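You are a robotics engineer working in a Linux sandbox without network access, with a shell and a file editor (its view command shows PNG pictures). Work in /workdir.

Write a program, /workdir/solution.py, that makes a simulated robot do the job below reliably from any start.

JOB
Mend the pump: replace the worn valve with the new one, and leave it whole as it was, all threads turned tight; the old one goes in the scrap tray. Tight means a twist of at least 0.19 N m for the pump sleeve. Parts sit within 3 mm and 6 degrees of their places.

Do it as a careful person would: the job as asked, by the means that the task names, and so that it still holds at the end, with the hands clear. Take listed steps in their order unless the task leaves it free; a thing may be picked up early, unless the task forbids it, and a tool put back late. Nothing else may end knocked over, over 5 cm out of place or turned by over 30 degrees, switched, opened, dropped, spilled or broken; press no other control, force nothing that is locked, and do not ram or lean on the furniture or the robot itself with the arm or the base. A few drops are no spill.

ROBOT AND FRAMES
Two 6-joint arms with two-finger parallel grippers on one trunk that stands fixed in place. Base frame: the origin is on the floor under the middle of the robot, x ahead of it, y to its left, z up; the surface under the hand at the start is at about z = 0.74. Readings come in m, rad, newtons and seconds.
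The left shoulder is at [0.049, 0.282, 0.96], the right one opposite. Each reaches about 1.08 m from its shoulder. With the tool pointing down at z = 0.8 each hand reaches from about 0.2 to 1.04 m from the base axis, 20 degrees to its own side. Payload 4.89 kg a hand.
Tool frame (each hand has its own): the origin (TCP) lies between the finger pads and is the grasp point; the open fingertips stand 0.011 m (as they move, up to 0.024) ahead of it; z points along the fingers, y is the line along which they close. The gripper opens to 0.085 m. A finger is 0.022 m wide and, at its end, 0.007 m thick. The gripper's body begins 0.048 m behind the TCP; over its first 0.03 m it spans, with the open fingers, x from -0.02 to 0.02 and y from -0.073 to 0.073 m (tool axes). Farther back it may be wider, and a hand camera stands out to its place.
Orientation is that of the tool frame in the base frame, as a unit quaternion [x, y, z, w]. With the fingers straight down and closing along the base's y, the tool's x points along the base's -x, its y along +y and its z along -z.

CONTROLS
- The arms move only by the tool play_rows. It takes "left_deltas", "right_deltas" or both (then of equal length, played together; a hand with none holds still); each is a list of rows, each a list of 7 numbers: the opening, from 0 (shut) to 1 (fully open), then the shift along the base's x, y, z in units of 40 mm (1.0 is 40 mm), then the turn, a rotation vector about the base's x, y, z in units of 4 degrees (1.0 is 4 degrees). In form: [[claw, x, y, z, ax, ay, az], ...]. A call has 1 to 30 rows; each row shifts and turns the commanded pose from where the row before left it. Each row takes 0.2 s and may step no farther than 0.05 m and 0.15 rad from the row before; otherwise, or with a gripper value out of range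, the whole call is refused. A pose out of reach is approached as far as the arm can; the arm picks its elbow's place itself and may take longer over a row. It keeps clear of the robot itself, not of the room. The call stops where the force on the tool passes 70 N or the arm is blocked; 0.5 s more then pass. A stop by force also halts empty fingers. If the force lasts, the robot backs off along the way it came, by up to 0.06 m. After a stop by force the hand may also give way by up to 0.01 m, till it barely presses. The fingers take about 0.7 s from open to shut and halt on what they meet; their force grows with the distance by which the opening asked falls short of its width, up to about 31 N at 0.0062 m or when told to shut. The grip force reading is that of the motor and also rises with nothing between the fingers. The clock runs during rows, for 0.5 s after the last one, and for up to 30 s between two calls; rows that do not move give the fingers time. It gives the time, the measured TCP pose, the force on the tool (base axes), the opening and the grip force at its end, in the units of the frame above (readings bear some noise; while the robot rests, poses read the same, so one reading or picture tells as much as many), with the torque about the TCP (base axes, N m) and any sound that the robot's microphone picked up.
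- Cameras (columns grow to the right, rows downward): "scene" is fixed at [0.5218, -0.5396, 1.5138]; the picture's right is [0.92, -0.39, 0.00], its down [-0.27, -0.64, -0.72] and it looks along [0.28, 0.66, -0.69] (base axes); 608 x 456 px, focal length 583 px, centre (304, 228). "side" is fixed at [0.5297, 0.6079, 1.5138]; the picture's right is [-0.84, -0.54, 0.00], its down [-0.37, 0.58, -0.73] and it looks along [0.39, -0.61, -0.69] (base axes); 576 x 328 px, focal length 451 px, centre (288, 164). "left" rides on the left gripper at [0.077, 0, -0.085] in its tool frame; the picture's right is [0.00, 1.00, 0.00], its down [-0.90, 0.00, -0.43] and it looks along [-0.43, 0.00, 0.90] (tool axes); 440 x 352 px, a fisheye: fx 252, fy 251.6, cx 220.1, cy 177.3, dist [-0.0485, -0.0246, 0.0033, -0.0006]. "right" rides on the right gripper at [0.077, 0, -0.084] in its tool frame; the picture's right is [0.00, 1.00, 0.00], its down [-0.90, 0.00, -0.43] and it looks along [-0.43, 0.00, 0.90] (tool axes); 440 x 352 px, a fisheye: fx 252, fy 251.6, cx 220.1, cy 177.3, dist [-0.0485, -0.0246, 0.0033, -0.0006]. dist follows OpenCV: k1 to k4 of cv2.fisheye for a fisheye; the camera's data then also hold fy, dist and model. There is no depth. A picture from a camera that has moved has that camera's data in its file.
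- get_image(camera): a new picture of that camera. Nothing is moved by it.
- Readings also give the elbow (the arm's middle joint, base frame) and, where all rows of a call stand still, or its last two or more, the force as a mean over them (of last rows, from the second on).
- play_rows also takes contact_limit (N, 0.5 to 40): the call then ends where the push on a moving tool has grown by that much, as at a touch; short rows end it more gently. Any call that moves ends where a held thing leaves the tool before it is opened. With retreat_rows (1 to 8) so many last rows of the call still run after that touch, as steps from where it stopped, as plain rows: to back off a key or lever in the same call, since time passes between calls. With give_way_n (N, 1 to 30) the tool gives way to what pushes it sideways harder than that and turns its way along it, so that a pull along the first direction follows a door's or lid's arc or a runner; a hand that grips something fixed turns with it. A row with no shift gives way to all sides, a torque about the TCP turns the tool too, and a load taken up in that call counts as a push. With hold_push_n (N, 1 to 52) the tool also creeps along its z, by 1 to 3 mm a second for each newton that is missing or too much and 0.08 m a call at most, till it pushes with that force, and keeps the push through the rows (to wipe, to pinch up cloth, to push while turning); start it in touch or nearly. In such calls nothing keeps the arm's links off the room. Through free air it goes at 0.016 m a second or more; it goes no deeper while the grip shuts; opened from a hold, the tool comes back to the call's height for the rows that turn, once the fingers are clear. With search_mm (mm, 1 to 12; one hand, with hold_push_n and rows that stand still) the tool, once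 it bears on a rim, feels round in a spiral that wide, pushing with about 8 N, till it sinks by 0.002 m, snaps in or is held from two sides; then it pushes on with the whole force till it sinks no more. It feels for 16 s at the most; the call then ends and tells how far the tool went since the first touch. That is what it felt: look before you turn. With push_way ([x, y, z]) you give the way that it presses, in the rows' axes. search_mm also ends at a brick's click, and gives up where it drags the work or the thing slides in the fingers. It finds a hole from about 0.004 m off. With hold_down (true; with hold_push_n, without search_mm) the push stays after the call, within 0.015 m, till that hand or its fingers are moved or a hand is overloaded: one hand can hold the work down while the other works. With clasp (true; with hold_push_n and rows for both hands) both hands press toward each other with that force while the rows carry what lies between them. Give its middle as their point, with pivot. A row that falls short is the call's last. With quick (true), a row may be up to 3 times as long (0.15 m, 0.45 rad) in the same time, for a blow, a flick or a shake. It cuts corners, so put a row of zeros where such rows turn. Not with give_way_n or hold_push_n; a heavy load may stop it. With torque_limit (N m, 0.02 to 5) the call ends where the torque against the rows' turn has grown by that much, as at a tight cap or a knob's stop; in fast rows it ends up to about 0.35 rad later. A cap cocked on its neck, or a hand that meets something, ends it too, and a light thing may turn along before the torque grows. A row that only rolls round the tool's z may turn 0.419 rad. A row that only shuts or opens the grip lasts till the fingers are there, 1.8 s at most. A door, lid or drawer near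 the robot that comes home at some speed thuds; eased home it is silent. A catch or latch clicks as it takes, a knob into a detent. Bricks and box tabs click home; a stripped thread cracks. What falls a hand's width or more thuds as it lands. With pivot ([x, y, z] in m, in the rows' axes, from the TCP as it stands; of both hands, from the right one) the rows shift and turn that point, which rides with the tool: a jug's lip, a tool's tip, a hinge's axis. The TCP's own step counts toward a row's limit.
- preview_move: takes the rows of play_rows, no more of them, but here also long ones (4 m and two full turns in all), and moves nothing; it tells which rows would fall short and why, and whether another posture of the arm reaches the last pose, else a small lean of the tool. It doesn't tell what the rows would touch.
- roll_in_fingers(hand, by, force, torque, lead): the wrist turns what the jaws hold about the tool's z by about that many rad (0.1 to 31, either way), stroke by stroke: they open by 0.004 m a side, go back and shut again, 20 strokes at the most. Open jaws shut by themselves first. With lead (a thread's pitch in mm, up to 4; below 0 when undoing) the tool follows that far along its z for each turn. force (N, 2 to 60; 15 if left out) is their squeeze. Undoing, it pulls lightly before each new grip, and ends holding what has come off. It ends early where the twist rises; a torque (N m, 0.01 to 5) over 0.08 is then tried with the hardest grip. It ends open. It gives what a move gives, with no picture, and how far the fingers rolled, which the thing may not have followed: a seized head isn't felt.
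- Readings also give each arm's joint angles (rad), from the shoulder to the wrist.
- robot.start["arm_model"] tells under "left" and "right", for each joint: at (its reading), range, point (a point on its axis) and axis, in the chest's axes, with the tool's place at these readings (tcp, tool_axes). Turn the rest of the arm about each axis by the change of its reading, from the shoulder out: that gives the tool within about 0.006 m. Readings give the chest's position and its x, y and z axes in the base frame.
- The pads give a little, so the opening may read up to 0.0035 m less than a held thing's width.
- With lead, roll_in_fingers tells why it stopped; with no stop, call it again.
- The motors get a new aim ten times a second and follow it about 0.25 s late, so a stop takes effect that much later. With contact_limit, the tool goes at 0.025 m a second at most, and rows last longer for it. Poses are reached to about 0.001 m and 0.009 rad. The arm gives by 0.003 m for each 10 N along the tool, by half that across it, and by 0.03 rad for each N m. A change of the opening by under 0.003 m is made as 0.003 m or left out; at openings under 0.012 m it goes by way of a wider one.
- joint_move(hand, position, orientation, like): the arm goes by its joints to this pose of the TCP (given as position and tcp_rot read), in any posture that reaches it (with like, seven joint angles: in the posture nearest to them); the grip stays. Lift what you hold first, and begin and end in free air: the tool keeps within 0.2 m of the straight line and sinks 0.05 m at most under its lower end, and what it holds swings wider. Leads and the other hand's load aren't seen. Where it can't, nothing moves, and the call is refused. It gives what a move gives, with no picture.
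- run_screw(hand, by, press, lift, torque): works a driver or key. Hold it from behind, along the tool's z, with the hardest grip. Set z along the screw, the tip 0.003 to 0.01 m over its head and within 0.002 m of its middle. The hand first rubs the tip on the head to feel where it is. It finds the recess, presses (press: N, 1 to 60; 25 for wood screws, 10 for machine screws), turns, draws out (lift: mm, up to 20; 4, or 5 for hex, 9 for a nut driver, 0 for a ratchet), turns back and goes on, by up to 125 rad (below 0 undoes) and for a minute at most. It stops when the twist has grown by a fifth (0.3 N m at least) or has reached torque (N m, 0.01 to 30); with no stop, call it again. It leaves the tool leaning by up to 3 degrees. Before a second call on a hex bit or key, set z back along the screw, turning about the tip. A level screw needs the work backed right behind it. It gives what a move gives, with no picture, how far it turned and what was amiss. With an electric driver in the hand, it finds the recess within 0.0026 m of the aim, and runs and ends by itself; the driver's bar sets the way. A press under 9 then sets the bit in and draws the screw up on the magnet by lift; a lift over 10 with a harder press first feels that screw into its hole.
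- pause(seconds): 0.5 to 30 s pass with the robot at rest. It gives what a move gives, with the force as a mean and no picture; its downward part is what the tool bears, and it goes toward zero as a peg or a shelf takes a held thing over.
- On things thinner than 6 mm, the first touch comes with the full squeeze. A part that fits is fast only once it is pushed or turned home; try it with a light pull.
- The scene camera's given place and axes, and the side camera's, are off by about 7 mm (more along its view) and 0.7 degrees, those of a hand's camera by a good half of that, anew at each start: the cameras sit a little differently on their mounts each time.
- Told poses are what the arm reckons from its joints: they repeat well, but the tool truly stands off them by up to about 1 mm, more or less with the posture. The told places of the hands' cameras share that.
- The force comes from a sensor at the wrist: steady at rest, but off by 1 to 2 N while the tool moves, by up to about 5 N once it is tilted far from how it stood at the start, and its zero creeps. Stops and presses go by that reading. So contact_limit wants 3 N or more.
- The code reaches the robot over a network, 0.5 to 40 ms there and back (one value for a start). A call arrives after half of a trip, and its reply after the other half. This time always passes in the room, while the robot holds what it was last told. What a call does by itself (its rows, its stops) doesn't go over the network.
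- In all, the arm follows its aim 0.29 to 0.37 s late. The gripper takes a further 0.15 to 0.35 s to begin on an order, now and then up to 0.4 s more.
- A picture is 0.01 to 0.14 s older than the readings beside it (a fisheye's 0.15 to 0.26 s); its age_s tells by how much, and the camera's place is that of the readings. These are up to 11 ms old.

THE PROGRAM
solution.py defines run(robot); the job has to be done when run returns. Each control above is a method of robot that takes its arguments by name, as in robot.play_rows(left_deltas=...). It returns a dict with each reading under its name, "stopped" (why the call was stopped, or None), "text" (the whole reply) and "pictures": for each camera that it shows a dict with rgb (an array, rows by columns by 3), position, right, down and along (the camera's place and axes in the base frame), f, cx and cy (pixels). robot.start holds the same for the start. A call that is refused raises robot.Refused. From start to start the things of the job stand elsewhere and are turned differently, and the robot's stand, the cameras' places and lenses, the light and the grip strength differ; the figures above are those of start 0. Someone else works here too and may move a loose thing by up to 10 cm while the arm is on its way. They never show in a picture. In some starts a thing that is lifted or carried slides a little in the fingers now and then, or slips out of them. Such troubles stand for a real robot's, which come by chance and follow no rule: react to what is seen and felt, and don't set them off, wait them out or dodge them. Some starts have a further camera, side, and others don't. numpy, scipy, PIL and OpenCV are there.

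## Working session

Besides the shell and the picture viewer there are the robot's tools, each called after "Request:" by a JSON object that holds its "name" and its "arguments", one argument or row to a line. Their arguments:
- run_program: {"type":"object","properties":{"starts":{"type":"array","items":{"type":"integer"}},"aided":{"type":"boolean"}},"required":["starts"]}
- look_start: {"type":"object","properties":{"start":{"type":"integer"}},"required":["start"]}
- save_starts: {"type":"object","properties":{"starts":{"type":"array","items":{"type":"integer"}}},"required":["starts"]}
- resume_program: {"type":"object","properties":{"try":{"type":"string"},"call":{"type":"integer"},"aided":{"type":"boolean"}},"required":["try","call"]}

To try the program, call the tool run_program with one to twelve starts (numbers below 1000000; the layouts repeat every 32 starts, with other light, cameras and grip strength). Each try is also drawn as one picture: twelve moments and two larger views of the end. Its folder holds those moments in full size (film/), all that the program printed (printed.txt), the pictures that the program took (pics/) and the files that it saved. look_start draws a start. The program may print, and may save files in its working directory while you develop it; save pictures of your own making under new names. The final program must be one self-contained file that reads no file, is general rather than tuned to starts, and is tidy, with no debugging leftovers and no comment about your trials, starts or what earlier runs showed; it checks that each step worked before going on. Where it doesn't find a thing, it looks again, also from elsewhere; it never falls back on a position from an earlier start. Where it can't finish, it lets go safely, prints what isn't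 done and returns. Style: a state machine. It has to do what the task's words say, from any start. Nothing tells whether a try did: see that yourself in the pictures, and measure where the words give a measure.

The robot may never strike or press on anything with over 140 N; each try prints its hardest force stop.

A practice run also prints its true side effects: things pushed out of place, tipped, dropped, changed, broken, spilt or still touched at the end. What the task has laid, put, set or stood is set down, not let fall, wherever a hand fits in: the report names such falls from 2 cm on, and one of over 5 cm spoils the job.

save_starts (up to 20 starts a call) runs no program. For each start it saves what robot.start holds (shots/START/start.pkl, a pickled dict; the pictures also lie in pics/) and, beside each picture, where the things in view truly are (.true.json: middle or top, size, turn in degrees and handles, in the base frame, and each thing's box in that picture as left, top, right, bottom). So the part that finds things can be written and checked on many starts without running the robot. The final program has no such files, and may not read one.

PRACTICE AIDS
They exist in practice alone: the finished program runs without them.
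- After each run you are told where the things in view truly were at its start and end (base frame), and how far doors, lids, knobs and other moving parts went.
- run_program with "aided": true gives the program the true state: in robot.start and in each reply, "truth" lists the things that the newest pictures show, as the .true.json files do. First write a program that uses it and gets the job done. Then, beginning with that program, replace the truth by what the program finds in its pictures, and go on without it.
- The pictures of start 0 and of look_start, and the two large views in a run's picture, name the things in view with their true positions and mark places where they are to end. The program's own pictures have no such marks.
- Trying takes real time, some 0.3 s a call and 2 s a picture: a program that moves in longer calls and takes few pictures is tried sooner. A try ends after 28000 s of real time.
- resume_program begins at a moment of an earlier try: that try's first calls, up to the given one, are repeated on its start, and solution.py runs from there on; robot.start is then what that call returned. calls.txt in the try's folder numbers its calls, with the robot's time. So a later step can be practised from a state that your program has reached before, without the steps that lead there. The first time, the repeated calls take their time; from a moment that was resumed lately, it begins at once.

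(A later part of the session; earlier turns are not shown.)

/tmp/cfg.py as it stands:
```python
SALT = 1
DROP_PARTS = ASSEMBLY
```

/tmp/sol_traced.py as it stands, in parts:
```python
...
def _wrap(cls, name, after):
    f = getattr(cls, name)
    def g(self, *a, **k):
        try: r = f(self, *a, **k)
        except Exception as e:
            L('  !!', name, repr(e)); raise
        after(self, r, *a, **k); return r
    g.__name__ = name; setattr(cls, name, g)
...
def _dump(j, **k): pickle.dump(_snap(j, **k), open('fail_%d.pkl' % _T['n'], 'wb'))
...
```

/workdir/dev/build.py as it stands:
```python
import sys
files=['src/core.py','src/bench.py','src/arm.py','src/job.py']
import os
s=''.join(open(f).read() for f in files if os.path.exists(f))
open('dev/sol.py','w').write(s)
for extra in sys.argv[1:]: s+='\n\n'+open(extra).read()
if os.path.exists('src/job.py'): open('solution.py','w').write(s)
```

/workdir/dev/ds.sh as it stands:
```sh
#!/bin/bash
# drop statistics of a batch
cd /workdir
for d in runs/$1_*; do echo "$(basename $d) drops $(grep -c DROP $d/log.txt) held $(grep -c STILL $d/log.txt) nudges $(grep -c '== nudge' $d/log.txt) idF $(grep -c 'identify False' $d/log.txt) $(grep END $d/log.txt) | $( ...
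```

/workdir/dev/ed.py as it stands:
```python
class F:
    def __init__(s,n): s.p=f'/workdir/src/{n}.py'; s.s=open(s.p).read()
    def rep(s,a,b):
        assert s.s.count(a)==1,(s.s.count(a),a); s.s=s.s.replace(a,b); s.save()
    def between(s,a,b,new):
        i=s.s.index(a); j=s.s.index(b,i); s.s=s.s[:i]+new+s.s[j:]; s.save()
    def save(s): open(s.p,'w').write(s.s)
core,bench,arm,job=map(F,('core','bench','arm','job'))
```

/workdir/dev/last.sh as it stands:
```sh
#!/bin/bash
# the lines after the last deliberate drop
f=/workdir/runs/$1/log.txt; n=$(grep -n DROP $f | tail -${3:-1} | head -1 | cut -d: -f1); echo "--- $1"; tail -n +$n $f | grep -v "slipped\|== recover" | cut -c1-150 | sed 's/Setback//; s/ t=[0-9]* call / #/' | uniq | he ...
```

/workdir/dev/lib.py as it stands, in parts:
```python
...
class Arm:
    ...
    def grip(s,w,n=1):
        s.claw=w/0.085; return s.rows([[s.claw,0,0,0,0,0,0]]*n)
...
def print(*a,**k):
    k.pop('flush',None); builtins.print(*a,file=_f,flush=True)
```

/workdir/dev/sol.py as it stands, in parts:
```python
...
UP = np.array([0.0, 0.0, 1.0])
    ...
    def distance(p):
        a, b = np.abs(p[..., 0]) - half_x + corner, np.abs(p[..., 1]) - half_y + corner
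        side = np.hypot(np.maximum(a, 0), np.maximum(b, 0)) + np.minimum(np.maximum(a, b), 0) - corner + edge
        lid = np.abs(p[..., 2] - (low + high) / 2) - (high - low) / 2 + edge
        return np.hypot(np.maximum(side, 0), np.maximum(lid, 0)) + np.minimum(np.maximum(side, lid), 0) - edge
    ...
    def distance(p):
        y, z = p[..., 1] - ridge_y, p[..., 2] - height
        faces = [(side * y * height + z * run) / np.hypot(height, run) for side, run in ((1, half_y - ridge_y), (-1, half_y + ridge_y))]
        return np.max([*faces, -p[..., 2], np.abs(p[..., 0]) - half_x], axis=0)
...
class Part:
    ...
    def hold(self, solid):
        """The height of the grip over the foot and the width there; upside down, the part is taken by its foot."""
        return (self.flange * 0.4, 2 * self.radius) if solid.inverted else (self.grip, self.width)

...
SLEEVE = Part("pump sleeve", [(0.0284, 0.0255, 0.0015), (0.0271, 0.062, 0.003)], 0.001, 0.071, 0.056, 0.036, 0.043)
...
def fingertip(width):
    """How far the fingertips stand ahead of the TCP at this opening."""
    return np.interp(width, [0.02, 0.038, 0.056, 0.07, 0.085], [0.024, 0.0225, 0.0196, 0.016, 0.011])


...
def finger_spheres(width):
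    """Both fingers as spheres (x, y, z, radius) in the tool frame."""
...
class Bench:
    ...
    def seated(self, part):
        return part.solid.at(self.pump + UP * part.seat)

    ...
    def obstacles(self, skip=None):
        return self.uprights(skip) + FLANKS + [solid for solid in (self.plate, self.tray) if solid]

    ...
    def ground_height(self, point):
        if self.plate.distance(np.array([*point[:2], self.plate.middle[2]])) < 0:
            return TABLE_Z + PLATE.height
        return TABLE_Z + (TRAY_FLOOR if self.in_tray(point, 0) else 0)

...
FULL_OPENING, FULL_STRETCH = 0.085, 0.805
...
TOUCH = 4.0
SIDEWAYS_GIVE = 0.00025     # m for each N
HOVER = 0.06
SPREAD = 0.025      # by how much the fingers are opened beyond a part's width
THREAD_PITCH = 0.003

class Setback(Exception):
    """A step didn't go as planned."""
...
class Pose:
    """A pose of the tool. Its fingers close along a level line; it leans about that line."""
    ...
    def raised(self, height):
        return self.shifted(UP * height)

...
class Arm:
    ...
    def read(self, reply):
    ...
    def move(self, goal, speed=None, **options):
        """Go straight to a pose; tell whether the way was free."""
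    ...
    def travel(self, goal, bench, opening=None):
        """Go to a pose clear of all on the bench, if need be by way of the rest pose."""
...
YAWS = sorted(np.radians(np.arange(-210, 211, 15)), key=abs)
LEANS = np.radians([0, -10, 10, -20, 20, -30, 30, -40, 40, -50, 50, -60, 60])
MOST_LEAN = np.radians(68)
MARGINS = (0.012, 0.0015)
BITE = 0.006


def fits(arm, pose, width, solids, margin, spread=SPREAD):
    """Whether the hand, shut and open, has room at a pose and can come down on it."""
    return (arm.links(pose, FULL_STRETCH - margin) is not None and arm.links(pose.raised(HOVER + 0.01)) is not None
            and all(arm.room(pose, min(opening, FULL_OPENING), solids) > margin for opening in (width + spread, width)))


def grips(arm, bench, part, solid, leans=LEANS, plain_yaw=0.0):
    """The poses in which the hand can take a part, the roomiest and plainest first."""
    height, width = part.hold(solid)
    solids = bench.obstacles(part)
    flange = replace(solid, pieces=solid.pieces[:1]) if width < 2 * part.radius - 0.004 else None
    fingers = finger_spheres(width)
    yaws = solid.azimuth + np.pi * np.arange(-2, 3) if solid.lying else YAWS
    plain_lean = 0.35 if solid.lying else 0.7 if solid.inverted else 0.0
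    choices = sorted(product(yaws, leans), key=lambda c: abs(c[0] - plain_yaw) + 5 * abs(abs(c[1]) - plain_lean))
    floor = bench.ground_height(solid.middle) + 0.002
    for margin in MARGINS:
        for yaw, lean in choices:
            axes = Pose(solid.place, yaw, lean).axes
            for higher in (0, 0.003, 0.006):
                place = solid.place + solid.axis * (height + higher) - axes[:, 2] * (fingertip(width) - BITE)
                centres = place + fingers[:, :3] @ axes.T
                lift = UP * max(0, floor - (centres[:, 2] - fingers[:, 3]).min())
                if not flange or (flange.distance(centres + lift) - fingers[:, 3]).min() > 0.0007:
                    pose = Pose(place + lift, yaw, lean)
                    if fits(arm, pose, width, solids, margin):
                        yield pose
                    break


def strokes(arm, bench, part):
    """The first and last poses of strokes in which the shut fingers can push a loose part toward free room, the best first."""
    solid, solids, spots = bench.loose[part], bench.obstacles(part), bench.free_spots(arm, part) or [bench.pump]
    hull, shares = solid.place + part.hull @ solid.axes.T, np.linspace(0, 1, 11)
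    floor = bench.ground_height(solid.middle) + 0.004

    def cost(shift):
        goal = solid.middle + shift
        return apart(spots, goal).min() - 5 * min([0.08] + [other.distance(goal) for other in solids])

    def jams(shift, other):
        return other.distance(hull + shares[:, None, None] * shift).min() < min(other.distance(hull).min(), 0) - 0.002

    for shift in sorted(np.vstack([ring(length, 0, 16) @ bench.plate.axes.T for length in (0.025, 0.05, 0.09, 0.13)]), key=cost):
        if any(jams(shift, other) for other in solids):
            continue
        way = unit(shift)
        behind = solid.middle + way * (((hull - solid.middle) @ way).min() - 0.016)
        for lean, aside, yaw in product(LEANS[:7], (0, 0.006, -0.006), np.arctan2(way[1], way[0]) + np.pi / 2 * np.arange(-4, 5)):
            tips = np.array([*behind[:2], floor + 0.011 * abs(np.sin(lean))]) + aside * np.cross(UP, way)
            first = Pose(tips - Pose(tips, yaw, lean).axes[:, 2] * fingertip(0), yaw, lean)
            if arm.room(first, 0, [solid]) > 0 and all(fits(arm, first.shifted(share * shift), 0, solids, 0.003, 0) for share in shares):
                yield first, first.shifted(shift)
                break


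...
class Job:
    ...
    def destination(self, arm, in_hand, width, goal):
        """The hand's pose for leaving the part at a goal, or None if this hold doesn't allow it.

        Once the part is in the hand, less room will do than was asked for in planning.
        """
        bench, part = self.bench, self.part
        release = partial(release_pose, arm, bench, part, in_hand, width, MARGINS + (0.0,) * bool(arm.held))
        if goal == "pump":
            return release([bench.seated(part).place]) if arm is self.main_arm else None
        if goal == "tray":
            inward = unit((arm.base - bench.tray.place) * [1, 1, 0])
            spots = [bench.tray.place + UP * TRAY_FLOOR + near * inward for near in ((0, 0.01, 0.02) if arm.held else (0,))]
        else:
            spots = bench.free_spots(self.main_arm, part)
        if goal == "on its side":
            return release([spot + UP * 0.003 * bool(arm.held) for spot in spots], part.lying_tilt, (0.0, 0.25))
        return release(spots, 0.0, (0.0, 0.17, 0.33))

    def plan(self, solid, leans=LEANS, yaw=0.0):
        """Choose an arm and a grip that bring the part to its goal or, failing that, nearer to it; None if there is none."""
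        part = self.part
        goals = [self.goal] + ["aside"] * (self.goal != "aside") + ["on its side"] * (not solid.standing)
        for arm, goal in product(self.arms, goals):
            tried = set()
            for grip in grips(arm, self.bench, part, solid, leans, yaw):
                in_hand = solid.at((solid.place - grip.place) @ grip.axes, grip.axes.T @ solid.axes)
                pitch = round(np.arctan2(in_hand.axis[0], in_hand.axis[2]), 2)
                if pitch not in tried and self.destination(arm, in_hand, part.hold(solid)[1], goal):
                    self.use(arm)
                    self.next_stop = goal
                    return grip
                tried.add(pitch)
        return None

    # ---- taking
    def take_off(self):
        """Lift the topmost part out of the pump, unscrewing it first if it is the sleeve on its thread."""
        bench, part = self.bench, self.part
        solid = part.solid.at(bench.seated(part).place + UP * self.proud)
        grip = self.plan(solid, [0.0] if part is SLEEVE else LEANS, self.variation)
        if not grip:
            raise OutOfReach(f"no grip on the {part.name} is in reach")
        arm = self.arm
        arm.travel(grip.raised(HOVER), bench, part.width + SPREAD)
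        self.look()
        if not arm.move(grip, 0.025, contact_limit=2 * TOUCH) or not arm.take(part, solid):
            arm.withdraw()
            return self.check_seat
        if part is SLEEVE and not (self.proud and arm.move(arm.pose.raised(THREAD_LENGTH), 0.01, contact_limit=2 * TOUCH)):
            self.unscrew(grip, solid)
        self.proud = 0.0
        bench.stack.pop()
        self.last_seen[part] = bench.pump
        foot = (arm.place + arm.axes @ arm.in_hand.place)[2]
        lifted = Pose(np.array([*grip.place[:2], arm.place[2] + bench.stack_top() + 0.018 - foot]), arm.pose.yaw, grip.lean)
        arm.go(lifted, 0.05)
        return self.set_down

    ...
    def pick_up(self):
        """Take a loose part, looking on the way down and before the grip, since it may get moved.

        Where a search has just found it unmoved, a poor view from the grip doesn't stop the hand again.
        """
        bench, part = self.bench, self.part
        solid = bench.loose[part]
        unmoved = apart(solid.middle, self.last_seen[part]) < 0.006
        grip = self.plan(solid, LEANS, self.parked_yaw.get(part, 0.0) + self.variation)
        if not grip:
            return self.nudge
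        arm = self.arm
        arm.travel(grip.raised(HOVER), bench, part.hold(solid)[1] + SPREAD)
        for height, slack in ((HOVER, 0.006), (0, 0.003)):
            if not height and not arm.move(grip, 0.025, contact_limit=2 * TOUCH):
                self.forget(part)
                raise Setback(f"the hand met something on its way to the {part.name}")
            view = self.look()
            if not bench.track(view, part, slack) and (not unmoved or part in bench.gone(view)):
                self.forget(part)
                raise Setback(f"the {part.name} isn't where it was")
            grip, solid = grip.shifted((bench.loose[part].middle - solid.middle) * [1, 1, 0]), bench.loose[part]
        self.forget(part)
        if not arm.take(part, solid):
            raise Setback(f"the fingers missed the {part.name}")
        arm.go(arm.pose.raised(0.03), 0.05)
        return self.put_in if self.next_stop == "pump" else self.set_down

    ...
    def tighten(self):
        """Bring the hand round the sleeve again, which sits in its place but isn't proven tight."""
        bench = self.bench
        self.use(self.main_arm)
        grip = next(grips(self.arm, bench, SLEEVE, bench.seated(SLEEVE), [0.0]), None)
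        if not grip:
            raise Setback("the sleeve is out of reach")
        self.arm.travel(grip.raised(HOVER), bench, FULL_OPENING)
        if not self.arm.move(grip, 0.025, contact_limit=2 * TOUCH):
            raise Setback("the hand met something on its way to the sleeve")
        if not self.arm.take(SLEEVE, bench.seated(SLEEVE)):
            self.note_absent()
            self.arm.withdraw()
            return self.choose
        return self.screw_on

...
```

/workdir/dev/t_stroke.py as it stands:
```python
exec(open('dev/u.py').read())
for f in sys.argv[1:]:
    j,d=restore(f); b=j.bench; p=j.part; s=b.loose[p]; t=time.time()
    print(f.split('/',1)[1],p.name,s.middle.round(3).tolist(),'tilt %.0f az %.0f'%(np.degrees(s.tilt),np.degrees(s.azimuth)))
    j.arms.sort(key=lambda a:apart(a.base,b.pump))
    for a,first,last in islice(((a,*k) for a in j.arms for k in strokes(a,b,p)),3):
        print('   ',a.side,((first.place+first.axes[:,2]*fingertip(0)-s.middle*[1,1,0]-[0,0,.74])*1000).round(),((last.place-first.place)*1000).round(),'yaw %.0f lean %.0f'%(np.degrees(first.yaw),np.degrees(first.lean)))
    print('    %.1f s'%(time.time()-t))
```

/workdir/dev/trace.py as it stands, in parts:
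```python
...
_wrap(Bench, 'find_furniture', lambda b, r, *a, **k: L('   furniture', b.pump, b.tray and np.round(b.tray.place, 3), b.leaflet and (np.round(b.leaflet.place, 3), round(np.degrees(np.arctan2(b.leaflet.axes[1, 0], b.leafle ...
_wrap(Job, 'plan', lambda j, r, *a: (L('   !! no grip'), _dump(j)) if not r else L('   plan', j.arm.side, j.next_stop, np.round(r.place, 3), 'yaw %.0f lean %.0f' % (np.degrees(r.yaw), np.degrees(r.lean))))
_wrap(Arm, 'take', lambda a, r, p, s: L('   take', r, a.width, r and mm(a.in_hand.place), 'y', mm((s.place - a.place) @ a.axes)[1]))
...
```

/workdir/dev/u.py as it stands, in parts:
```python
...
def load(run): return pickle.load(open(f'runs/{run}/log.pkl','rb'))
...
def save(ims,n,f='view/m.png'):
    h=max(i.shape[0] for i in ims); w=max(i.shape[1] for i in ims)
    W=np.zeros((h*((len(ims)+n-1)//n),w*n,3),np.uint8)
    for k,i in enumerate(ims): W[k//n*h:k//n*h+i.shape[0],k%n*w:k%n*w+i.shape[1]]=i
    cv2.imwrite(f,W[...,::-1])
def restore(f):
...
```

```bash
cd /workdir; dev/ds.sh 046 | cut -c1-75; for s in 1103 1109 1112; do dev/last.sh 046_start$s 200 | grep -v "^== \(search\|pick_up\)" | head -24; done
```

```text
046_start1100 drops 5 held 0 nudges 1 idF 1 END t=953 calls 583 real 602 | 
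046_start1101 drops 5 held 0 nudges 1 idF 0 END t=987 calls 596 real 618 | 
046_start1102 drops 4 held 0 nudges 0 idF 0 END t=863 calls 497 real 536 | 
046_start1103 drops 2 held 0 nudges 8 idF 6 END t=795 calls 475 real 520 | 
046_start1104 drops 5 held 0 nudges 0 idF 0 END t=814 calls 462 real 524 | 
046_start1105 drops 5 held 0 nudges 0 idF 0 END t=982 calls 583 real 620 | 
046_start1107 drops 5 held 0 nudges 0 idF 0 END t=970 calls 544 real 622 | 
046_start1108 drops 5 held 0 nudges 1 idF 0 END t=998 calls 603 real 631 | 
046_start1109 drops 1 held 0 nudges 4 idF 35 END t=984 calls 540 real 643 |
046_start1110 drops 5 held 0 nudges 0 idF 0 END t=951 calls 533 real 601 | 
046_start1111 drops 5 held 0 nudges 0 idF 0 END t=1047 calls 596 real 623 |
046_start1112 drops 2 held 0 nudges 10 idF 0 END t=682 calls 363 real 472 |
--- 046_start1103
   DROP valve guide at [0.837 0.044 0.75 ] call 252
   identify True 40 [0.845 0.049 0.749] at [0.8506, 0.05, 0.754] tilt 0 az -180 err [-0.4, -1.0, -0.0] truetilt 0
   !! no grip
== nudge valve guide pump #265
  !! OutOfReach('the valve guide is out of reach')
   identify True 43 [0.846 0.051 0.749] at [0.8495, 0.0501, 0.754] tilt 0 az -0 err [-1.5, -0.9, 0.0] truetilt 0
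   !! no grip
== nudge valve guide pump #277
  !! OutOfReach('the valve guide is out of reach')
   identify True 46 [0.846 0.048 0.749] at [0.8502, 0.0499, 0.754] tilt 0 az 180 err [-0.8, -1.1, -0.0] truetilt 0
   !! no grip
== nudge valve guide pump #289
  !! OutOfReach('the valve guide is out of reach')
   identify True 49 [0.849 0.051 0.749] at [0.8501, 0.0507, 0.754] tilt 0 az 0 err [-0.9, -0.3, -0.0] truetilt 0
   !! no grip
== nudge valve guide pump #301
  !! OutOfReach('the valve guide is out of reach')
   identify True 52 [0.848 0.046 0.749] at [0.8497, 0.0497, 0.754] tilt 0 az -0 err [-1.3, -1.3, 0.0] truetilt 0
   !! no grip
== nudge valve guide pump #313
  !! OutOfReach('the valve guide is out of reach')
   identify True 56 [0.846 0.051 0.749] at [0.8508, 0.0503, 0.754] tilt 0 az 0 err [-0.2, -0.7, -0.0] truetilt 0
   !! no grip
--- 046_start1109
   DROP new valve at [0.716 0.053 0.759] call 197
   identify True 35 [0.714 0.018 0.751] at [0.7147, 0.0155, 0.7511] tilt 96 az -77 err [0.7, 2.5, 2.1] truetilt 104
   !! no grip
== nudge new valve aside #210
   identify False 38 [0.718 0.007 0.751] ([0.719, -0.001, 0.749], 104)
   identify False 39 [0.719 0.005 0.751] ([0.719, -0.001, 0.749], 104)
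   identify False 42 [0.718 0.007 0.751] ([0.719, -0.001, 0.749], 104)
   identify False 43 [0.719 0.005 0.751] ([0.719, -0.001, 0.749], 104)
   identify False 46 [0.718 0.006 0.751] ([0.719, -0.001, 0.749], 104)
   identify False 47 [0.719 0.005 0.751] ([0.719, -0.001, 0.749], 104)
== grope new valve None #250
== check_seat new valve None #271
   feel None off [0.7, 0.1] F [-0.5, 1.0, 0.1] w 0.0 yaw 0 lean 0 [0.719, -0.001, 0.749]
   identify True 52 [0.721 0.004 0.751] at [0.719, -0.0012, 0.7565] tilt 97 az -78 err [-0.0, -0.2, 7.5] truetilt 104
   !! no grip
== nudge new valve aside #292
  !! OutOfReach('the new valve is out of reach')
   identify False 55 [0.72  0.007 0.751] ([0.719, -0.001, 0.749], 104)
   identify False 56 [0.719 0.004 0.751] ([0.719, -0.001, 0.749], 104)
   identify False 59 [0.72  0.006 0.751] ([0.719, -0.001, 0.749], 104)
   identify False 60 [0.72  0.004 0.751] ([0.719, -0.001, 0.749], 104)
   identify False 63 [0.72  0.006 0.751] ([0.719, -0.001, 0.749], 104)
   identify False 64 [0.719 0.004 0.751] ([0.719, -0.001, 0.749], 104)
--- 046_start1112
   DROP valve guide at [0.737 0.053 0.746] call 224
   identify True 36 [0.742 0.053 0.749] at [0.7462, 0.0541, 0.754] tilt 0 az -0 err [-0.8, 0.1, 0.0] truetilt 0
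   !! no grip
== nudge valve guide pump #237
  !! OutOfReach('the valve guide is out of reach')
   identify True 39 [0.743 0.054 0.749] at [0.7461, 0.0546, 0.754] tilt 0 az 0 err [-0.9, 0.6, -0.0] truetilt 0
   !! no grip
== nudge valve guide pump #249
  !! OutOfReach('the valve guide is out of reach')
   identify True 42 [0.742 0.052 0.749] at [0.746, 0.0536, 0.754] tilt 0 az -0 err [-1.0, -0.4, 0.0] truetilt 0
   !! no grip
== nudge valve guide pump #261
  !! OutOfReach('the valve guide is out of reach')
   identify True 45 [0.745 0.054 0.749] at [0.7466, 0.0544, 0.754] tilt 0 az -0 err [-0.4, 0.4, -0.0] truetilt 0
   !! no grip
== nudge valve guide pump #273
  !! OutOfReach('the valve guide is out of reach')
   identify True 48 [0.745 0.05  0.749] at [0.7465, 0.0536, 0.754] tilt 0 az 0 err [-0.5, -0.4, 0.0] truetilt 0
   !! no grip
== nudge valve guide pump #285
  !! OutOfReach('the valve guide is out of reach')
   identify True 52 [0.74  0.052 0.749] at [0.7437, 0.0581, 0.754] tilt 180 az 180 err [-3.3, 4.1, -0.0] truetilt 0
   !! no grip
```

```bash
cd /workdir; python3 dev/build.py >/dev/null; cat > /tmp/v.py <<'EOF'
exec(open('dev/u.py').read())
ims=[]
for r,k in (('046_start1103',[39,40]),('046_start1112',[35,36]),('046_start1109',[38,39])):
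    L=load(r)
    for i in k: ims.append(L[i]['cam']['rgb'])
save(ims,2)
EOF
python3 /tmp/v.py
```

```text
(no output)
```

View /workdir/view/m.png

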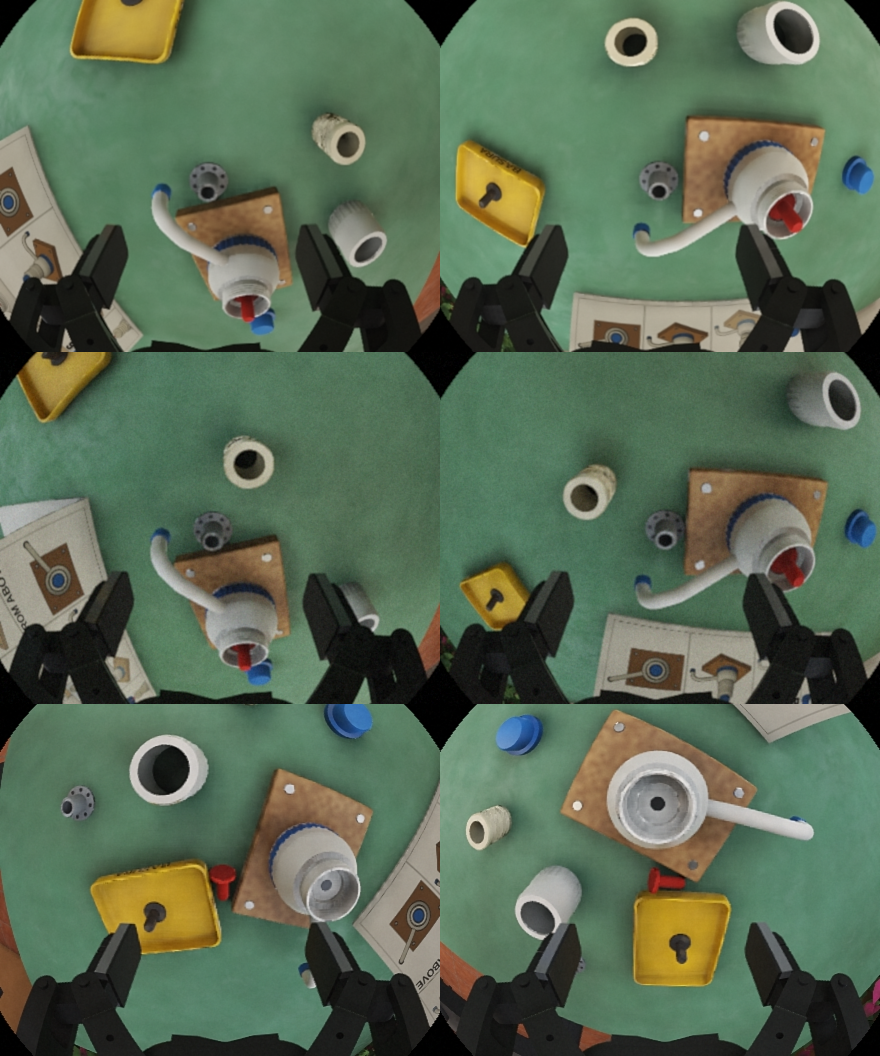

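```bash
cd /workdir; cat > /tmp/t.py <<'EOF'
exec(open('dev/u.py').read())
def grips2(arm, bench, part, solid, spread, every):
    height, width = part.hold(solid)
    solids = bench.obstacles(part)
    flange = replace(solid, pieces=solid.pieces[:1]) if width < 2 * part.radius - 0.004 else None
    fingers = finger_spheres(width)
    yaws = solid.azimuth + np.pi * np.arange(-2, 3) if solid.lying else YAWS
    floor = bench.ground_height(solid.middle) + 0.002
    for yaw, lean in product(yaws, LEANS):
        axes = Pose(solid.place, yaw, lean).axes
        for higher in (0, 0.003, 0.006):
            place = solid.place + solid.axis * (height + higher) - axes[:, 2] * (fingertip(width) - BITE)
            centres = place + fingers[:, :3] @ axes.T
            lift = UP * max(0, floor - (centres[:, 2] - fingers[:, 3]).min())
            if not flange or (flange.distance(centres + lift) - fingers[:, 3]).min() > 0.0007:
                pose = Pose(place + lift, yaw, lean)
                if fits(arm, pose, width, solids, 0.0015, spread):
                    yield round(np.degrees(yaw)),round(np.degrees(lean)),higher
                    break
                if not every: break
for f in sys.argv[1:]:
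    j,d=restore(f); b=j.bench; p=j.part; s=b.loose[p]
    for spread,every in ((0.025,1),(0.012,0),(0.012,1),(0.008,1)):
        g=list(grips2(j.main_arm,b,p,s,spread,every))
        print(f.split('/',1)[1],spread,every,len(g),g[:4])
EOF
python3 /tmp/t.py runs/046_start1103/fail_265.pkl runs/046_start1112/fail_237.pkl runs/046_start1109/fail_210.pkl runs/037_start162/fail_256.pkl runs/036_start193/fail_263.pkl $(for s in 1100 1101 1108; do ls runs/046_start$s/fail_*; done)
```

```text
046_start1103/fail_265.pkl 0.025 1 12 [(15, -20, 0.006), (15, -30, 0.006), (30, -20, 0.003), (30, -30, 0.003)]
046_start1103/fail_265.pkl 0.012 0 13 [(15, -20, 0), (15, -30, 0), (30, -20, 0), (30, -30, 0)]
046_start1103/fail_265.pkl 0.012 1 14 [(15, -20, 0), (15, -30, 0), (30, -20, 0), (30, -30, 0)]
046_start1103/fail_265.pkl 0.008 1 15 [(15, -20, 0), (15, -30, 0), (30, -20, 0), (30, -30, 0)]
046_start1112/fail_237.pkl 0.025 1 12 [(15, -10, 0.006), (15, -20, 0.006), (15, -30, 0.006), (30, -20, 0.006)]
046_start1112/fail_237.pkl 0.012 0 6 [(45, -30, 0), (45, -40, 0), (45, -50, 0), (-135, 30, 0)]
046_start1112/fail_237.pkl 0.012 1 18 [(15, -10, 0.006), (15, -20, 0.006), (15, -30, 0.006), (30, -20, 0.003)]
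046_start1112/fail_237.pkl 0.008 1 23 [(0, -20, 0.006), (15, -10, 0.003), (15, -20, 0.003), (15, -30, 0.003)]
046_start1109/fail_210.pkl 0.025 1 0 []
046_start1109/fail_210.pkl 0.012 0 0 []
046_start1109/fail_210.pkl 0.012 1 0 []
046_start1109/fail_210.pkl 0.008 1 0 []
037_start162/fail_256.pkl 0.025 1 0 []
037_start162/fail_256.pkl 0.012 0 0 []
037_start162/fail_256.pkl 0.012 1 0 []
037_start162/fail_256.pkl 0.008 1 0 []
036_start193/fail_263.pkl 0.025 1 0 []
036_start193/fail_263.pkl 0.012 0 9 [(60, -50, 0), (75, -30, 0), (75, -40, 0), (-105, 30, 0)]
036_start193/fail_263.pkl 0.012 1 18 [(15, 10, 0.006), (30, 20, 0.006), (60, -40, 0.006), (60, -50, 0)]
036_start193/fail_263.pkl 0.008 1 27 [(15, 10, 0.003), (30, 20, 0.006), (60, -20, 0.006), (60, -30, 0.006)]
046_start1100/fail_322.pkl 0.025 1 0 []
046_start1100/fail_322.pkl 0.012 0 0 []
046_start1100/fail_322.pkl 0.012 1 0 []
046_start1100/fail_322.pkl 0.008 1 0 []
046_start1101/fail_330.pkl 0.025 1 0 []
046_start1101/fail_330.pkl 0.012 0 6 [(-134, -30, 0), (-134, -40, 0), (-134, -50, 0), (46, 30, 0)]
046_start1101/fail_330.pkl 0.012 1 6 [(-134, -30, 0), (-134, -40, 0), (-134, -50, 0), (46, 30, 0)]
046_start1101/fail_330.pkl 0.008 1 6 [(-134, -30, 0), (-134, -40, 0), (-134, -50, 0), (46, 30, 0)]
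046_start1108/fail_425.pkl 0.025 1 0 []
046_start1108/fail_425.pkl 0.012 0 12 [(-139, 10, 0.006), (-139, 20, 0.006), (-139, 30, 0.006), (-139, 40, 0.006)]
046_start1108/fail_425.pkl 0.012 1 12 [(-139, 10, 0.006), (-139, 20, 0.006), (-139, 30, 0.006), (-139, 40, 0.006)]
046_start1108/fail_425.pkl 0.008 1 12 [(-139, 10, 0.006), (-139, 20, 0.006), (-139, 30, 0.006), (-139, 40, 0.006)]
```

```bash
cd /workdir; cat > /tmp/e.py <<'EOF'
exec(open('dev/ed.py').read())
arm.rep('''SPREAD = 0.025      # by how much the fingers are opened beyond a part's width
''','''SPREAD, TIGHT_SPREAD = 0.025, 0.012     # by how much the fingers are opened beyond a part's width
''')
arm.rep('''SIDEWAYS_GIVE = 0.00025     # m for each N
''','''SIDEWAYS_GIVE = 0.00025                 # m for each N
''')
arm.rep('''    """The poses in which the hand can take a part, the roomiest and plainest first."""''','''    """The poses in which the hand can take a part, each with its opening, the roomiest and plainest first."""''')
arm.between('''    for margin in MARGINS:
        for yaw, lean in choices:''','def strokes(','''    for margin, spread in [(margin, SPREAD) for margin in MARGINS] + [(MARGINS[-1], TIGHT_SPREAD)]:
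        for yaw, lean in choices:
            axes = Pose(solid.place, yaw, lean).axes
            for higher in (0, 0.003, 0.006):
                place = solid.place + solid.axis * (height + higher) - axes[:, 2] * (fingertip(width) - BITE)
                centres = place + fingers[:, :3] @ axes.T
                lift = UP * max(0, floor - (centres[:, 2] - fingers[:, 3]).min())
                if flange and (flange.distance(centres + lift) - fingers[:, 3]).min() < 0.0007:
                    continue
                pose = Pose(place + lift, yaw, lean)
                if fits(arm, pose, width, solids, margin, spread):
                    yield pose, width + spread
                    break
                if margin == MARGINS[0]:
                    break


''')
arm.rep('''        return other.distance(hull + shares[:, None, None] * shift).min() < min(other.distance(hull).min(), 0) - 0.002
''','''        return other.distance(hull + shares[:, None, None] * shift).min() < min(other.distance(hull).min() - 0.002, 0.004)
''')
job.rep('''        """Choose an arm and a grip that bring the part to its goal or, failing that, nearer to it; None if there is none."""''',
 '''        """Choose an arm, and return a grip and an opening, that bring the part to its goal or at least nearer to it."""''')
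job.rep('''            for grip in grips(arm, self.bench, part, solid, leans, yaw):''','''            for grip, opening in grips(arm, self.bench, part, solid, leans, yaw):''')
job.rep('''                    return grip
                tried.add(pitch)
        return None
''','''                    return grip, opening
                tried.add(pitch)
        return None, None
''')
job.rep('''        grip = self.plan(solid, [0.0] if''','''        grip, opening = self.plan(solid, [0.0] if''')
job.rep('''        arm.travel(grip.raised(HOVER), bench, part.width + SPREAD)''','''        arm.travel(grip.raised(HOVER), bench, opening)''')
job.rep('''        grip = self.plan(solid, LEANS,''','''        grip, opening = self.plan(solid, LEANS,''')
job.rep('''        arm.travel(grip.raised(HOVER), bench, part.hold(solid)[1] + SPREAD)''','''        arm.travel(grip.raised(HOVER), bench, opening)''')
job.rep('''        grip = next(grips(self.arm, bench, SLEEVE, bench.seated(SLEEVE), [0.0]), None)''','''        grip, opening = next(grips(self.arm, bench, SLEEVE, bench.seated(SLEEVE), [0.0]), (None, None))''')
job.rep('''        self.arm.travel(grip.raised(HOVER), bench, FULL_OPENING)
        if not self.arm.move(grip, 0.025, contact_limit=2 * TOUCH):
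            raise Setback("the hand met something on its way to the sleeve")''','''        self.arm.travel(grip.raised(HOVER), bench, opening)
        if not self.arm.move(grip, 0.025, contact_limit=2 * TOUCH):
            raise Setback("the hand met something on its way to the sleeve")''')
t=F('../dev/trace')
t.rep("_wrap(Job, 'plan', lambda j, r, *a: (L('   !! no grip'), _dump(j)) if not r else L('   plan', j.arm.side, j.next_stop, np.round(r.place, 3), 'yaw %.0f lean %.0f' % (np.degrees(r.yaw), np.degrees(r.lean))))",
 "_wrap(Job, 'plan', lambda j, r, *a: (L('   !! no grip'), _dump(j)) if not r[0] else L('   plan', j.arm.side, j.next_stop, np.round(r[0].place, 3), 'yaw %.0f lean %.0f open %.3f' % (np.degrees(r[0].yaw), np.degrees(r[0].lean), r[1])))")
EOF
python3 /tmp/e.py; python3 dev/build.py; python3 dev/t_stroke.py runs/046_start1109/fail_210.pkl runs/046_start1100/fail_322.pkl runs/045_start1056/fail_{181,196}.pkl
```

```text
046_start1109/fail_210.pkl new valve [0.715, 0.016, 0.751] tilt 96 az -77
    1.6 s
046_start1100/fail_322.pkl pump bellows [0.821, 0.209, 0.761] tilt 94 az 69
    left [-10. -40.   6.] [ 50. 120.   0.] yaw -22 lean 10
    left [-10. -40.   6.] [34. 83.  0.] yaw -22 lean 10
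    left [  0. -44.   6.] [ -0. 130.   0.] yaw 0 lean 10
    0.4 s
045_start1056/fail_181.pkl new valve [0.858, 0.135, 0.75] tilt 100 az -106
    left [  0. -34.   4.] [-0. 90.  0.] yaw 0 lean 0
    left [  0. -34.   4.] [ -0. 130.   0.] yaw 0 lean 0
    left [  0. -34.   4.] [-0. 50.  0.] yaw 0 lean 0
    2.6 s
045_start1056/fail_196.pkl new valve [0.855, 0.152, 0.75] tilt 108 az -101
    left [  6. -34.   4.] [ -0. 130.   0.] yaw 0 lean 0
    left [  6. -34.   4.] [-0. 90.  0.] yaw 0 lean 0
    left [  6. -34.   4.] [-0. 50.  0.] yaw 0 lean 0
    1.5 s
```

```bash
cd /workdir; cat > /tmp/e.py <<'EOF'
exec(open('dev/ed.py').read())
arm.between('''    for margin, spread in [(margin''','def strokes(','''
    def poses(yaw, lean):
        """From the usual height of the grip upward, those in which the fingers clear the ground and the part's flange."""
        axes = Pose(solid.place, yaw, lean).axes
        for higher in (0, 0.003, 0.006):
            place = solid.place + solid.axis * (height + higher) - axes[:, 2] * (fingertip(width) - BITE)
            centres = place + fingers[:, :3] @ axes.T
            lift = UP * max(0, floor - (centres[:, 2] - fingers[:, 3]).min())
            if not flange or (flange.distance(centres + lift) - fingers[:, 3]).min() > 0.0007:
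                yield Pose(place + lift, yaw, lean)

    for (margin, spread, heights), choice in product([(ROOMY, SPREAD, 1), (SNUG, SPREAD, 1), (SNUG, SNUG_SPREAD, 3)], choices):
        for pose in islice(poses(*choice), heights):
            if fits(arm, pose, width, solids, margin, spread):
                yield pose, width + spread


''')
arm.rep('SPREAD, TIGHT_SPREAD = 0.025, 0.012     #','SPREAD, SNUG_SPREAD = 0.025, 0.012      #')
arm.rep('MARGINS = (0.012, 0.0015)\nBITE = 0.006\n','''ROOMY, SNUG = 0.012, 0.0015     # margins round the hand
BITE = 0.006                    # how far the fingertips reach past the point that they grip
''')
job.rep('MARGINS + (0.0,) * bool(arm.held))','(ROOMY, SNUG, 0.0) if arm.held else (ROOMY, SNUG))')
EOF
python3 /tmp/e.py; grep -n MARGINS src/*; echo 'SALT = 2
DROP_PARTS = ASSEMBLY' > /tmp/cfg.py; python3 dev/build.py dev/trace.py /tmp/cfg.py dev/wall.py
```

```text
(no output)
```

Request:
{"name": "run_program", "arguments": {
  "starts": [1113,1114,1115,1116,1117,1118,1119,1120,1121,1122,1123,1138],
  "aided": true
}}

```text
start 1113: the program ran to its end; ended at 851 s after 515 calls; force stops 0; side effects: none; picture: runs/047_start1113/film.png
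truly, at the start (base frame, m): new valve middle [0.903, 0.144, 0.757], turned -30.0 degrees; pump plunger middle [0.79, 0.15, 0.875], turned -90.0 degrees; pump sleeve middle [0.79, 0.15, 0.842], turned -90.0 degrees; scrap tray top [0.818, -0.041, 0.744], turned 3.0 degrees; scrap tray middle [0.818, -0.041, 0.751], turned 3.0 degrees
truly, at the end (base frame, m): new valve middle [0.79, 0.15, 0.828], turned -40.0 degrees; pump plunger middle [0.79, 0.15, 0.875], turned -19.0 degrees; pump sleeve middle [0.79, 0.15, 0.842], turned -63.0 degrees; worn valve middle [0.817, -0.045, 0.761], turned -90.0 degrees; scrap tray top [0.818, -0.041, 0.744], turned 3.0 degrees
The pump is mended: the new valve is in, the sleeve is tight and the worn valve lies in the tray.

start 1114: the program ran to its end; ended at 824 s after 460 calls; force stops 0; side effects: none; picture: runs/047_start1114/film.png
truly, at the start (base frame, m): new valve middle [0.906, 0.24, 0.757], turned 108.0 degrees; pump plunger middle [0.79, 0.2, 0.875], turned -90.0 degrees; pump sleeve middle [0.79, 0.2, 0.842], turned -90.0 degrees; scrap tray top [0.859, -0.05, 0.744], turned 42.0 degrees; scrap tray middle [0.859, -0.05, 0.751], turned 42.0 degrees
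truly, at the end (base frame, m): new valve middle [0.79, 0.2, 0.828], turned -34.0 degrees; pump plunger middle [0.789, 0.199, 0.875], turned -169.0 degrees; pump sleeve middle [0.79, 0.2, 0.842], turned -37.0 degrees; worn valve middle [0.856, -0.053, 0.761], turned -91.0 degrees; scrap tray top [0.859, -0.05, 0.744], turned 42.0 degrees
The pump is mended: the new valve is in, the sleeve is tight and the worn valve lies in the tray.

start 1115: the program ran to its end; ended at 964 s after 540 calls; force stops 0; side effects: none; picture: runs/047_start1115/film.png
truly, at the start (base frame, m): new valve middle [0.79, 0.129, 0.757], turned -29.0 degrees; pump plunger middle [0.79, 0.25, 0.875], turned -90.0 degrees; pump sleeve middle [0.79, 0.25, 0.842], turned -90.0 degrees; scrap tray top [0.776, 0.003, 0.744], turned 141.0 degrees; scrap tray middle [0.776, 0.003, 0.751], turned 141.0 degrees
truly, at the end (base frame, m): new valve middle [0.79, 0.25, 0.828], turned -132.0 degrees; pump plunger middle [0.79, 0.25, 0.875], turned 116.0 degrees; pump sleeve middle [0.79, 0.25, 0.842], turned -71.0 degrees; worn valve middle [0.774, -0.003, 0.761], turned -90.0 degrees; scrap tray top [0.776, 0.002, 0.744], turned 141.0 degrees
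The pump is mended: the new valve is in, the sleeve is tight and the worn valve lies in the tray.

start 1116: the program ran to its end; ended at 892 s after 522 calls; force stops 0; side effects: none; picture: runs/047_start1116/film.png
truly, at the start (base frame, m): new valve middle [0.801, 0.088, 0.757], turned -49.0 degrees; pump plunger middle [0.89, 0.2, 0.875], turned -90.0 degrees; pump sleeve middle [0.89, 0.2, 0.842], turned -90.0 degrees; scrap tray top [0.889, -0.024, 0.744], turned 172.0 degrees
truly, at the end (base frame, m): new valve middle [0.89, 0.199, 0.828], turned -63.0 degrees; pump plunger middle [0.89, 0.199, 0.875], turned 73.0 degrees; pump sleeve middle [0.89, 0.2, 0.842], turned -71.0 degrees; worn valve middle [0.887, -0.027, 0.761], turned -90.0 degrees; scrap tray top [0.889, -0.024, 0.744], turned 172.0 degrees
The pump is mended: the new valve is in, the sleeve is tight and the worn valve lies in the tray.

start 1117: the program ran to its end; ended at 1048 s after 583 calls; force stops 0; side effects: none; picture: runs/047_start1117/film.png
truly, at the start (base frame, m): new valve middle [0.806, 0.113, 0.757], turned -13.0 degrees; pump plunger middle [0.89, 0.2, 0.875], turned -90.0 degrees; pump sleeve middle [0.89, 0.2, 0.842], turned -90.0 degrees; scrap tray top [0.852, -0.058, 0.744], turned -62.0 degrees
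truly, at the end (base frame, m): new valve middle [0.889, 0.2, 0.828], turned 106.0 degrees; pump plunger middle [0.89, 0.2, 0.875], turned 131.0 degrees; pump sleeve middle [0.89, 0.2, 0.842], turned -67.0 degrees; worn valve middle [0.849, -0.066, 0.761], turned -146.0 degrees; scrap tray top [0.852, -0.058, 0.744], turned -62.0 degrees
The pump is mended: the new valve is in, the sleeve is tight and the worn valve lies in the tray.

start 1118: the program ran to its end; ended at 820 s after 486 calls; force stops 0; side effects: none; picture: runs/047_start1118/film.png
truly, at the start (base frame, m): new valve middle [0.714, 0.284, 0.757], turned 141.0 degrees; pump plunger middle [0.79, 0.2, 0.875], turned -90.0 degrees; pump sleeve middle [0.79, 0.2, 0.842], turned -90.0 degrees; scrap tray top [0.904, -0.007, 0.744], turned -90.0 degrees
truly, at the end (base frame, m): new valve middle [0.789, 0.2, 0.828], turned -101.0 degrees; pump plunger middle [0.79, 0.2, 0.875], turned -157.0 degrees; pump sleeve middle [0.79, 0.2, 0.842], turned 179.0 degrees; worn valve middle [0.906, -0.013, 0.761], turned -108.0 degrees; scrap tray top [0.904, -0.007, 0.744], turned -90.0 degrees
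The pump is mended: the new valve is in, the sleeve is tight and the worn valve lies in the tray.

start 1119: the program ran to its end; ended at 1038 s after 612 calls; force stops 0; side effects: none; picture: runs/047_start1119/film.png
truly, at the start (base frame, m): new valve middle [0.794, -0.186, 0.757], turned -31.0 degrees; pump plunger middle [0.84, 0.1, 0.875], turned -90.0 degrees; pump sleeve middle [0.84, 0.1, 0.842], turned -90.0 degrees; scrap tray top [0.81, -0.06, 0.744], turned -14.0 degrees
truly, at the end (base frame, m): new valve middle [0.84, 0.099, 0.828], turned -90.0 degrees; pump plunger middle [0.839, 0.099, 0.875], turned -141.0 degrees; pump sleeve middle [0.84, 0.1, 0.842], turned -80.0 degrees; worn valve middle [0.82, -0.071, 0.761], turned -90.0 degrees; scrap tray top [0.819, -0.069, 0.744], turned -14.0 degrees
The pump is mended: the new valve is in, the sleeve is tight and the worn valve lies in the tray.

start 1120: the program ran to its end; ended at 873 s after 496 calls; force stops 0; side effects: none; picture: runs/047_start1120/film.png
truly, at the start (base frame, m): new valve middle [0.954, 0.072, 0.757], turned 80.0 degrees; pump plunger middle [0.79, 0.1, 0.875], turned -90.0 degrees; pump sleeve middle [0.79, 0.1, 0.842], turned -90.0 degrees; scrap tray top [0.724, -0.129, 0.744], turned -38.0 degrees; scrap tray middle [0.724, -0.129, 0.751], turned -38.0 degrees
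truly, at the end (base frame, m): new valve middle [0.789, 0.1, 0.828], turned -132.0 degrees; pump plunger middle [0.79, 0.1, 0.875], turned 122.0 degrees; pump sleeve middle [0.79, 0.1, 0.842], turned 115.0 degrees; worn valve middle [0.728, -0.134, 0.761], turned -90.0 degrees; scrap tray top [0.725, -0.13, 0.744], turned -38.0 degrees
The pump is mended: the new valve is in, the sleeve is tight and the worn valve lies in the tray.

start 1121: the program ran to its end; ended at 804 s after 457 calls; force stops 0; side effects: none; picture: runs/047_start1121/film.png
truly, at the start (base frame, m): new valve middle [0.905, 0.194, 0.757], turned -59.0 degrees; pump plunger middle [0.79, 0.2, 0.875], turned -90.0 degrees; pump sleeve middle [0.79, 0.2, 0.842], turned -90.0 degrees; scrap tray top [0.716, -0.038, 0.744], turned -73.0 degrees; scrap tray middle [0.716, -0.038, 0.751], turned -73.0 degrees
truly, at the end (base frame, m): new valve middle [0.791, 0.2, 0.828], turned 114.0 degrees; pump plunger middle [0.79, 0.2, 0.875], turned -68.0 degrees; pump sleeve middle [0.79, 0.2, 0.842], turned -31.0 degrees; worn valve middle [0.718, -0.041, 0.761], turned -90.0 degrees; scrap tray top [0.716, -0.038, 0.744], turned -73.0 degrees
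The pump is mended: the new valve is in, the sleeve is tight and the worn valve lies in the tray.

start 1122: the program ran to its end; ended at 836 s after 500 calls; force stops 0; side effects: none; picture: runs/047_start1122/film.png
truly, at the start (base frame, m): new valve middle [0.894, 0.008, 0.757], turned -131.0 degrees; pump plunger middle [0.79, 0.1, 0.875], turned -90.0 degrees; pump sleeve middle [0.79, 0.1, 0.842], turned -90.0 degrees; scrap tray top [0.708, -0.167, 0.744], turned -151.0 degrees; scrap tray middle [0.708, -0.167, 0.751], turned -151.0 degrees
truly, at the end (base frame, m): new valve middle [0.79, 0.101, 0.828], turned 144.0 degrees; pump plunger middle [0.79, 0.1, 0.875], turned 131.0 degrees; pump sleeve middle [0.79, 0.1, 0.842], turned 104.0 degrees; worn valve middle [0.709, -0.169, 0.761], turned -90.0 degrees; scrap tray top [0.708, -0.167, 0.744], turned -151.0 degrees
The pump is mended: the new valve is in, the sleeve is tight and the worn valve lies in the tray.

start 1123: the program ran to its end; ended at 936 s after 531 calls; force stops 0; side effects: none; picture: runs/047_start1123/film.png
truly, at the start (base frame, m): new valve middle [0.868, 0.222, 0.757], turned -117.0 degrees; pump plunger middle [0.74, 0.2, 0.875], turned -90.0 degrees; pump sleeve middle [0.74, 0.2, 0.842], turned -90.0 degrees; scrap tray top [0.792, -0.101, 0.744], turned 0.0 degrees
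truly, at the end (base frame, m): new valve middle [0.74, 0.201, 0.828], turned 107.0 degrees; pump plunger middle [0.74, 0.2, 0.875], turned -21.0 degrees; pump sleeve middle [0.74, 0.2, 0.842], turned -57.0 degrees; worn valve middle [0.793, -0.1, 0.761], turned -89.0 degrees; scrap tray top [0.792, -0.101, 0.744], turned 0.0 degrees
The pump is mended: the new valve is in, the sleeve is tight and the worn valve lies in the tray.

start 1138: the program ran to its end; ended at 720 s after 383 calls; force stops 0; side effects: none; picture: runs/047_start1138/film.png
truly, at the start (base frame, m): new valve middle [0.739, -0.224, 0.757], turned 111.0 degrees; pump plunger middle [0.81, -0.3, 0.875], turned 90.0 degrees; pump sleeve middle [0.81, -0.3, 0.842], turned 90.0 degrees; scrap tray top [0.846, -0.124, 0.744], turned 102.0 degrees; pump leaflet middle [0.583, -0.326, 0.873], turned 92.0 degrees
truly, at the end (base frame, m): new valve middle [0.81, -0.299, 0.828], turned 110.0 degrees; valve guide middle [0.811, -0.299, 0.829], turned 41.0 degrees; pump bellows middle [0.55, 0.15, 0.758], turned 150.0 degrees; pump plunger middle [0.86, -0.46, 0.757], turned 90.0 degrees; pump sleeve middle [0.421, 0.0, 0.771], turned 90.0 degrees; worn valve middle [0.844, -0.119, 0.761], turned 45.0 degrees; scrap tray top [0.846, -0.124, 0.744], turned 102.0 degrees; pump leaflet middle [0.583, -0.326, 0.873], turned 92.0 degrees
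Stopped, because the step 'pick_up' kept failing. Not done: the pump bellows isn't in the pump; the pump plunger isn't in the pump; the pump sleeve isn't in the pump; the sleeve isn't proven tight.
```

```bash
cd /workdir; dev/ds.sh 047 | cut -c1-75; dev/last.sh 047_start1138 40; grep -A8 "== nudge" runs/047_start1119/log.txt | cut -c1-150 | head -30
```

```text
047_start1113 drops 5 held 0 nudges 0 idF 0 END t=851 calls 515 real 551 | 
047_start1114 drops 5 held 0 nudges 0 idF 0 END t=824 calls 460 real 546 | 
047_start1115 drops 5 held 0 nudges 0 idF 0 END t=964 calls 540 real 648 | 
047_start1116 drops 5 held 0 nudges 0 idF 0 END t=892 calls 522 real 578 | 
047_start1117 drops 5 held 0 nudges 0 idF 0 END t=1048 calls 583 real 673 |
047_start1118 drops 5 held 0 nudges 0 idF 0 END t=820 calls 486 real 557 | 
047_start1119 drops 5 held 0 nudges 0 idF 0 END t=1038 calls 612 real 680 |
047_start1120 drops 5 held 0 nudges 0 idF 0 END t=872 calls 496 real 562 | 
047_start1121 drops 5 held 0 nudges 0 idF 0 END t=804 calls 457 real 513 | 
047_start1122 drops 5 held 0 nudges 0 idF 0 END t=836 calls 500 real 543 | 
047_start1123 drops 5 held 0 nudges 2 idF 0 END t=936 calls 531 real 621 | 
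047_start1138 drops 2 held 0 nudges 1 idF 0 END t=720 calls 383 real 567 | 
--- 047_start1138
   DROP pump bellows at [ 0.723 -0.402  0.759] call 243
== search pump bellows None #247
   identify True 35 [ 0.742 -0.422  0.755] at [0.7399, -0.421, 0.762] tilt 89 az 143 err [0.9, -0.0, 3.0] truetilt 89
== pick_up pump bellows aside #256
   !! no grip
== nudge pump bellows aside #256
== search pump bellows None #262
   identify True 38 [ 0.719 -0.396  0.755] at [0.7151, -0.3956, 0.7609] tilt 86 az 157 err [0.1, 0.4, 2.9] truetilt 90
== pick_up pump bellows aside #273
   plan right on its side [ 0.72  -0.398  0.775] yaw -23 lean 30 open 0.063
   track True at [0.7159, -0.3959, 0.7609] tilt 86 az 157 err [0.9, 0.1, 2.9] truetilt 90
   track True at [0.7164, -0.3959, 0.7609] tilt 86 az 156 err [1.4, 0.1, 2.9] truetilt 90
   take True 0.0368 [-23.1, -0.0, 4.6] y -0.8
== set_down pump bellows aside #282
   feel 0.4 off [-0.0, 0.2] F [-0.2, 0.2, 0.1] w 0.0368 yaw 60 lean 26 [0.549, 0.148, 0.76]
== search pump bellows None #292
   identify True 43 [0.55  0.152 0.755] at [0.5497, 0.1504, 0.7613] tilt 86 az -121 err [-0.3, 1.4, 3.3] truetilt 90
== pick_up pump bellows aside #305
   plan right on its side [0.551 0.153 0.777] yaw 59 lean 20 open 0.063
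   track True at [0.5499, 0.1504, 0.7613] tilt 86 az -121 err [-0.1, 1.4, 3.3] truetilt 90
   track True at [0.5497, 0.1506, 0.7613] tilt 86 az -121 err [-0.3, 1.6, 3.3] truetilt 90
   take True 0.0368 [-25.4, -0.0, 8.9] y -0.6
== set_down pump bellows aside #314
   feel 0.7 off [0.7, 0.2] F [0.4, -0.1, 1.0] w 0.0368 yaw 60 lean 16 [0.55, 0.149, 0.76]
== search pump bellows None #322
   identify True 48 [0.551 0.151 0.755] at [0.5504, 0.1497, 0.7615] tilt 87 az -120 err [0.4, 0.7, 3.5] truetilt 90
== pick_up pump bellows aside #335
   plan right on its side [0.552 0.152 0.777] yaw 60 lean 20 open 0.063
   track True at [0.5505, 0.1503, 0.7615] tilt 87 az -120 err [0.5, 1.3, 3.5] truetilt 90
   track True at [0.5504, 0.1501, 0.7615] tilt 87 az -121 err [0.4, 1.1, 3.5] truetilt 90
   take True 0.0368 [-24.4, -0.0, 8.6] y -0.3
== set_down pump bellows aside #344
   feel 0.7 off [-0.3, 0.4] F [0.2, -0.1, 0.5] w 0.0368 yaw 60 lean 17 [0.55, 0.149, 0.759]
== search pump bellows None #352
   identify True 53 [0.55  0.152 0.755] at [0.5501, 0.1509, 0.7614] tilt 87 az -120 err [0.1, 0.9, 3.4] truetilt 90
== pick_up pump bellows aside #365
   plan right aside [0.549 0.148 0.778] yaw 60 lean 0 open 0.063
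  !! OutOfReach('there is no clear way for the arm')
== pick_up pump bellows aside #368
   plan right aside [0.549 0.148 0.778] yaw 60 lean 0 open 0.063
```

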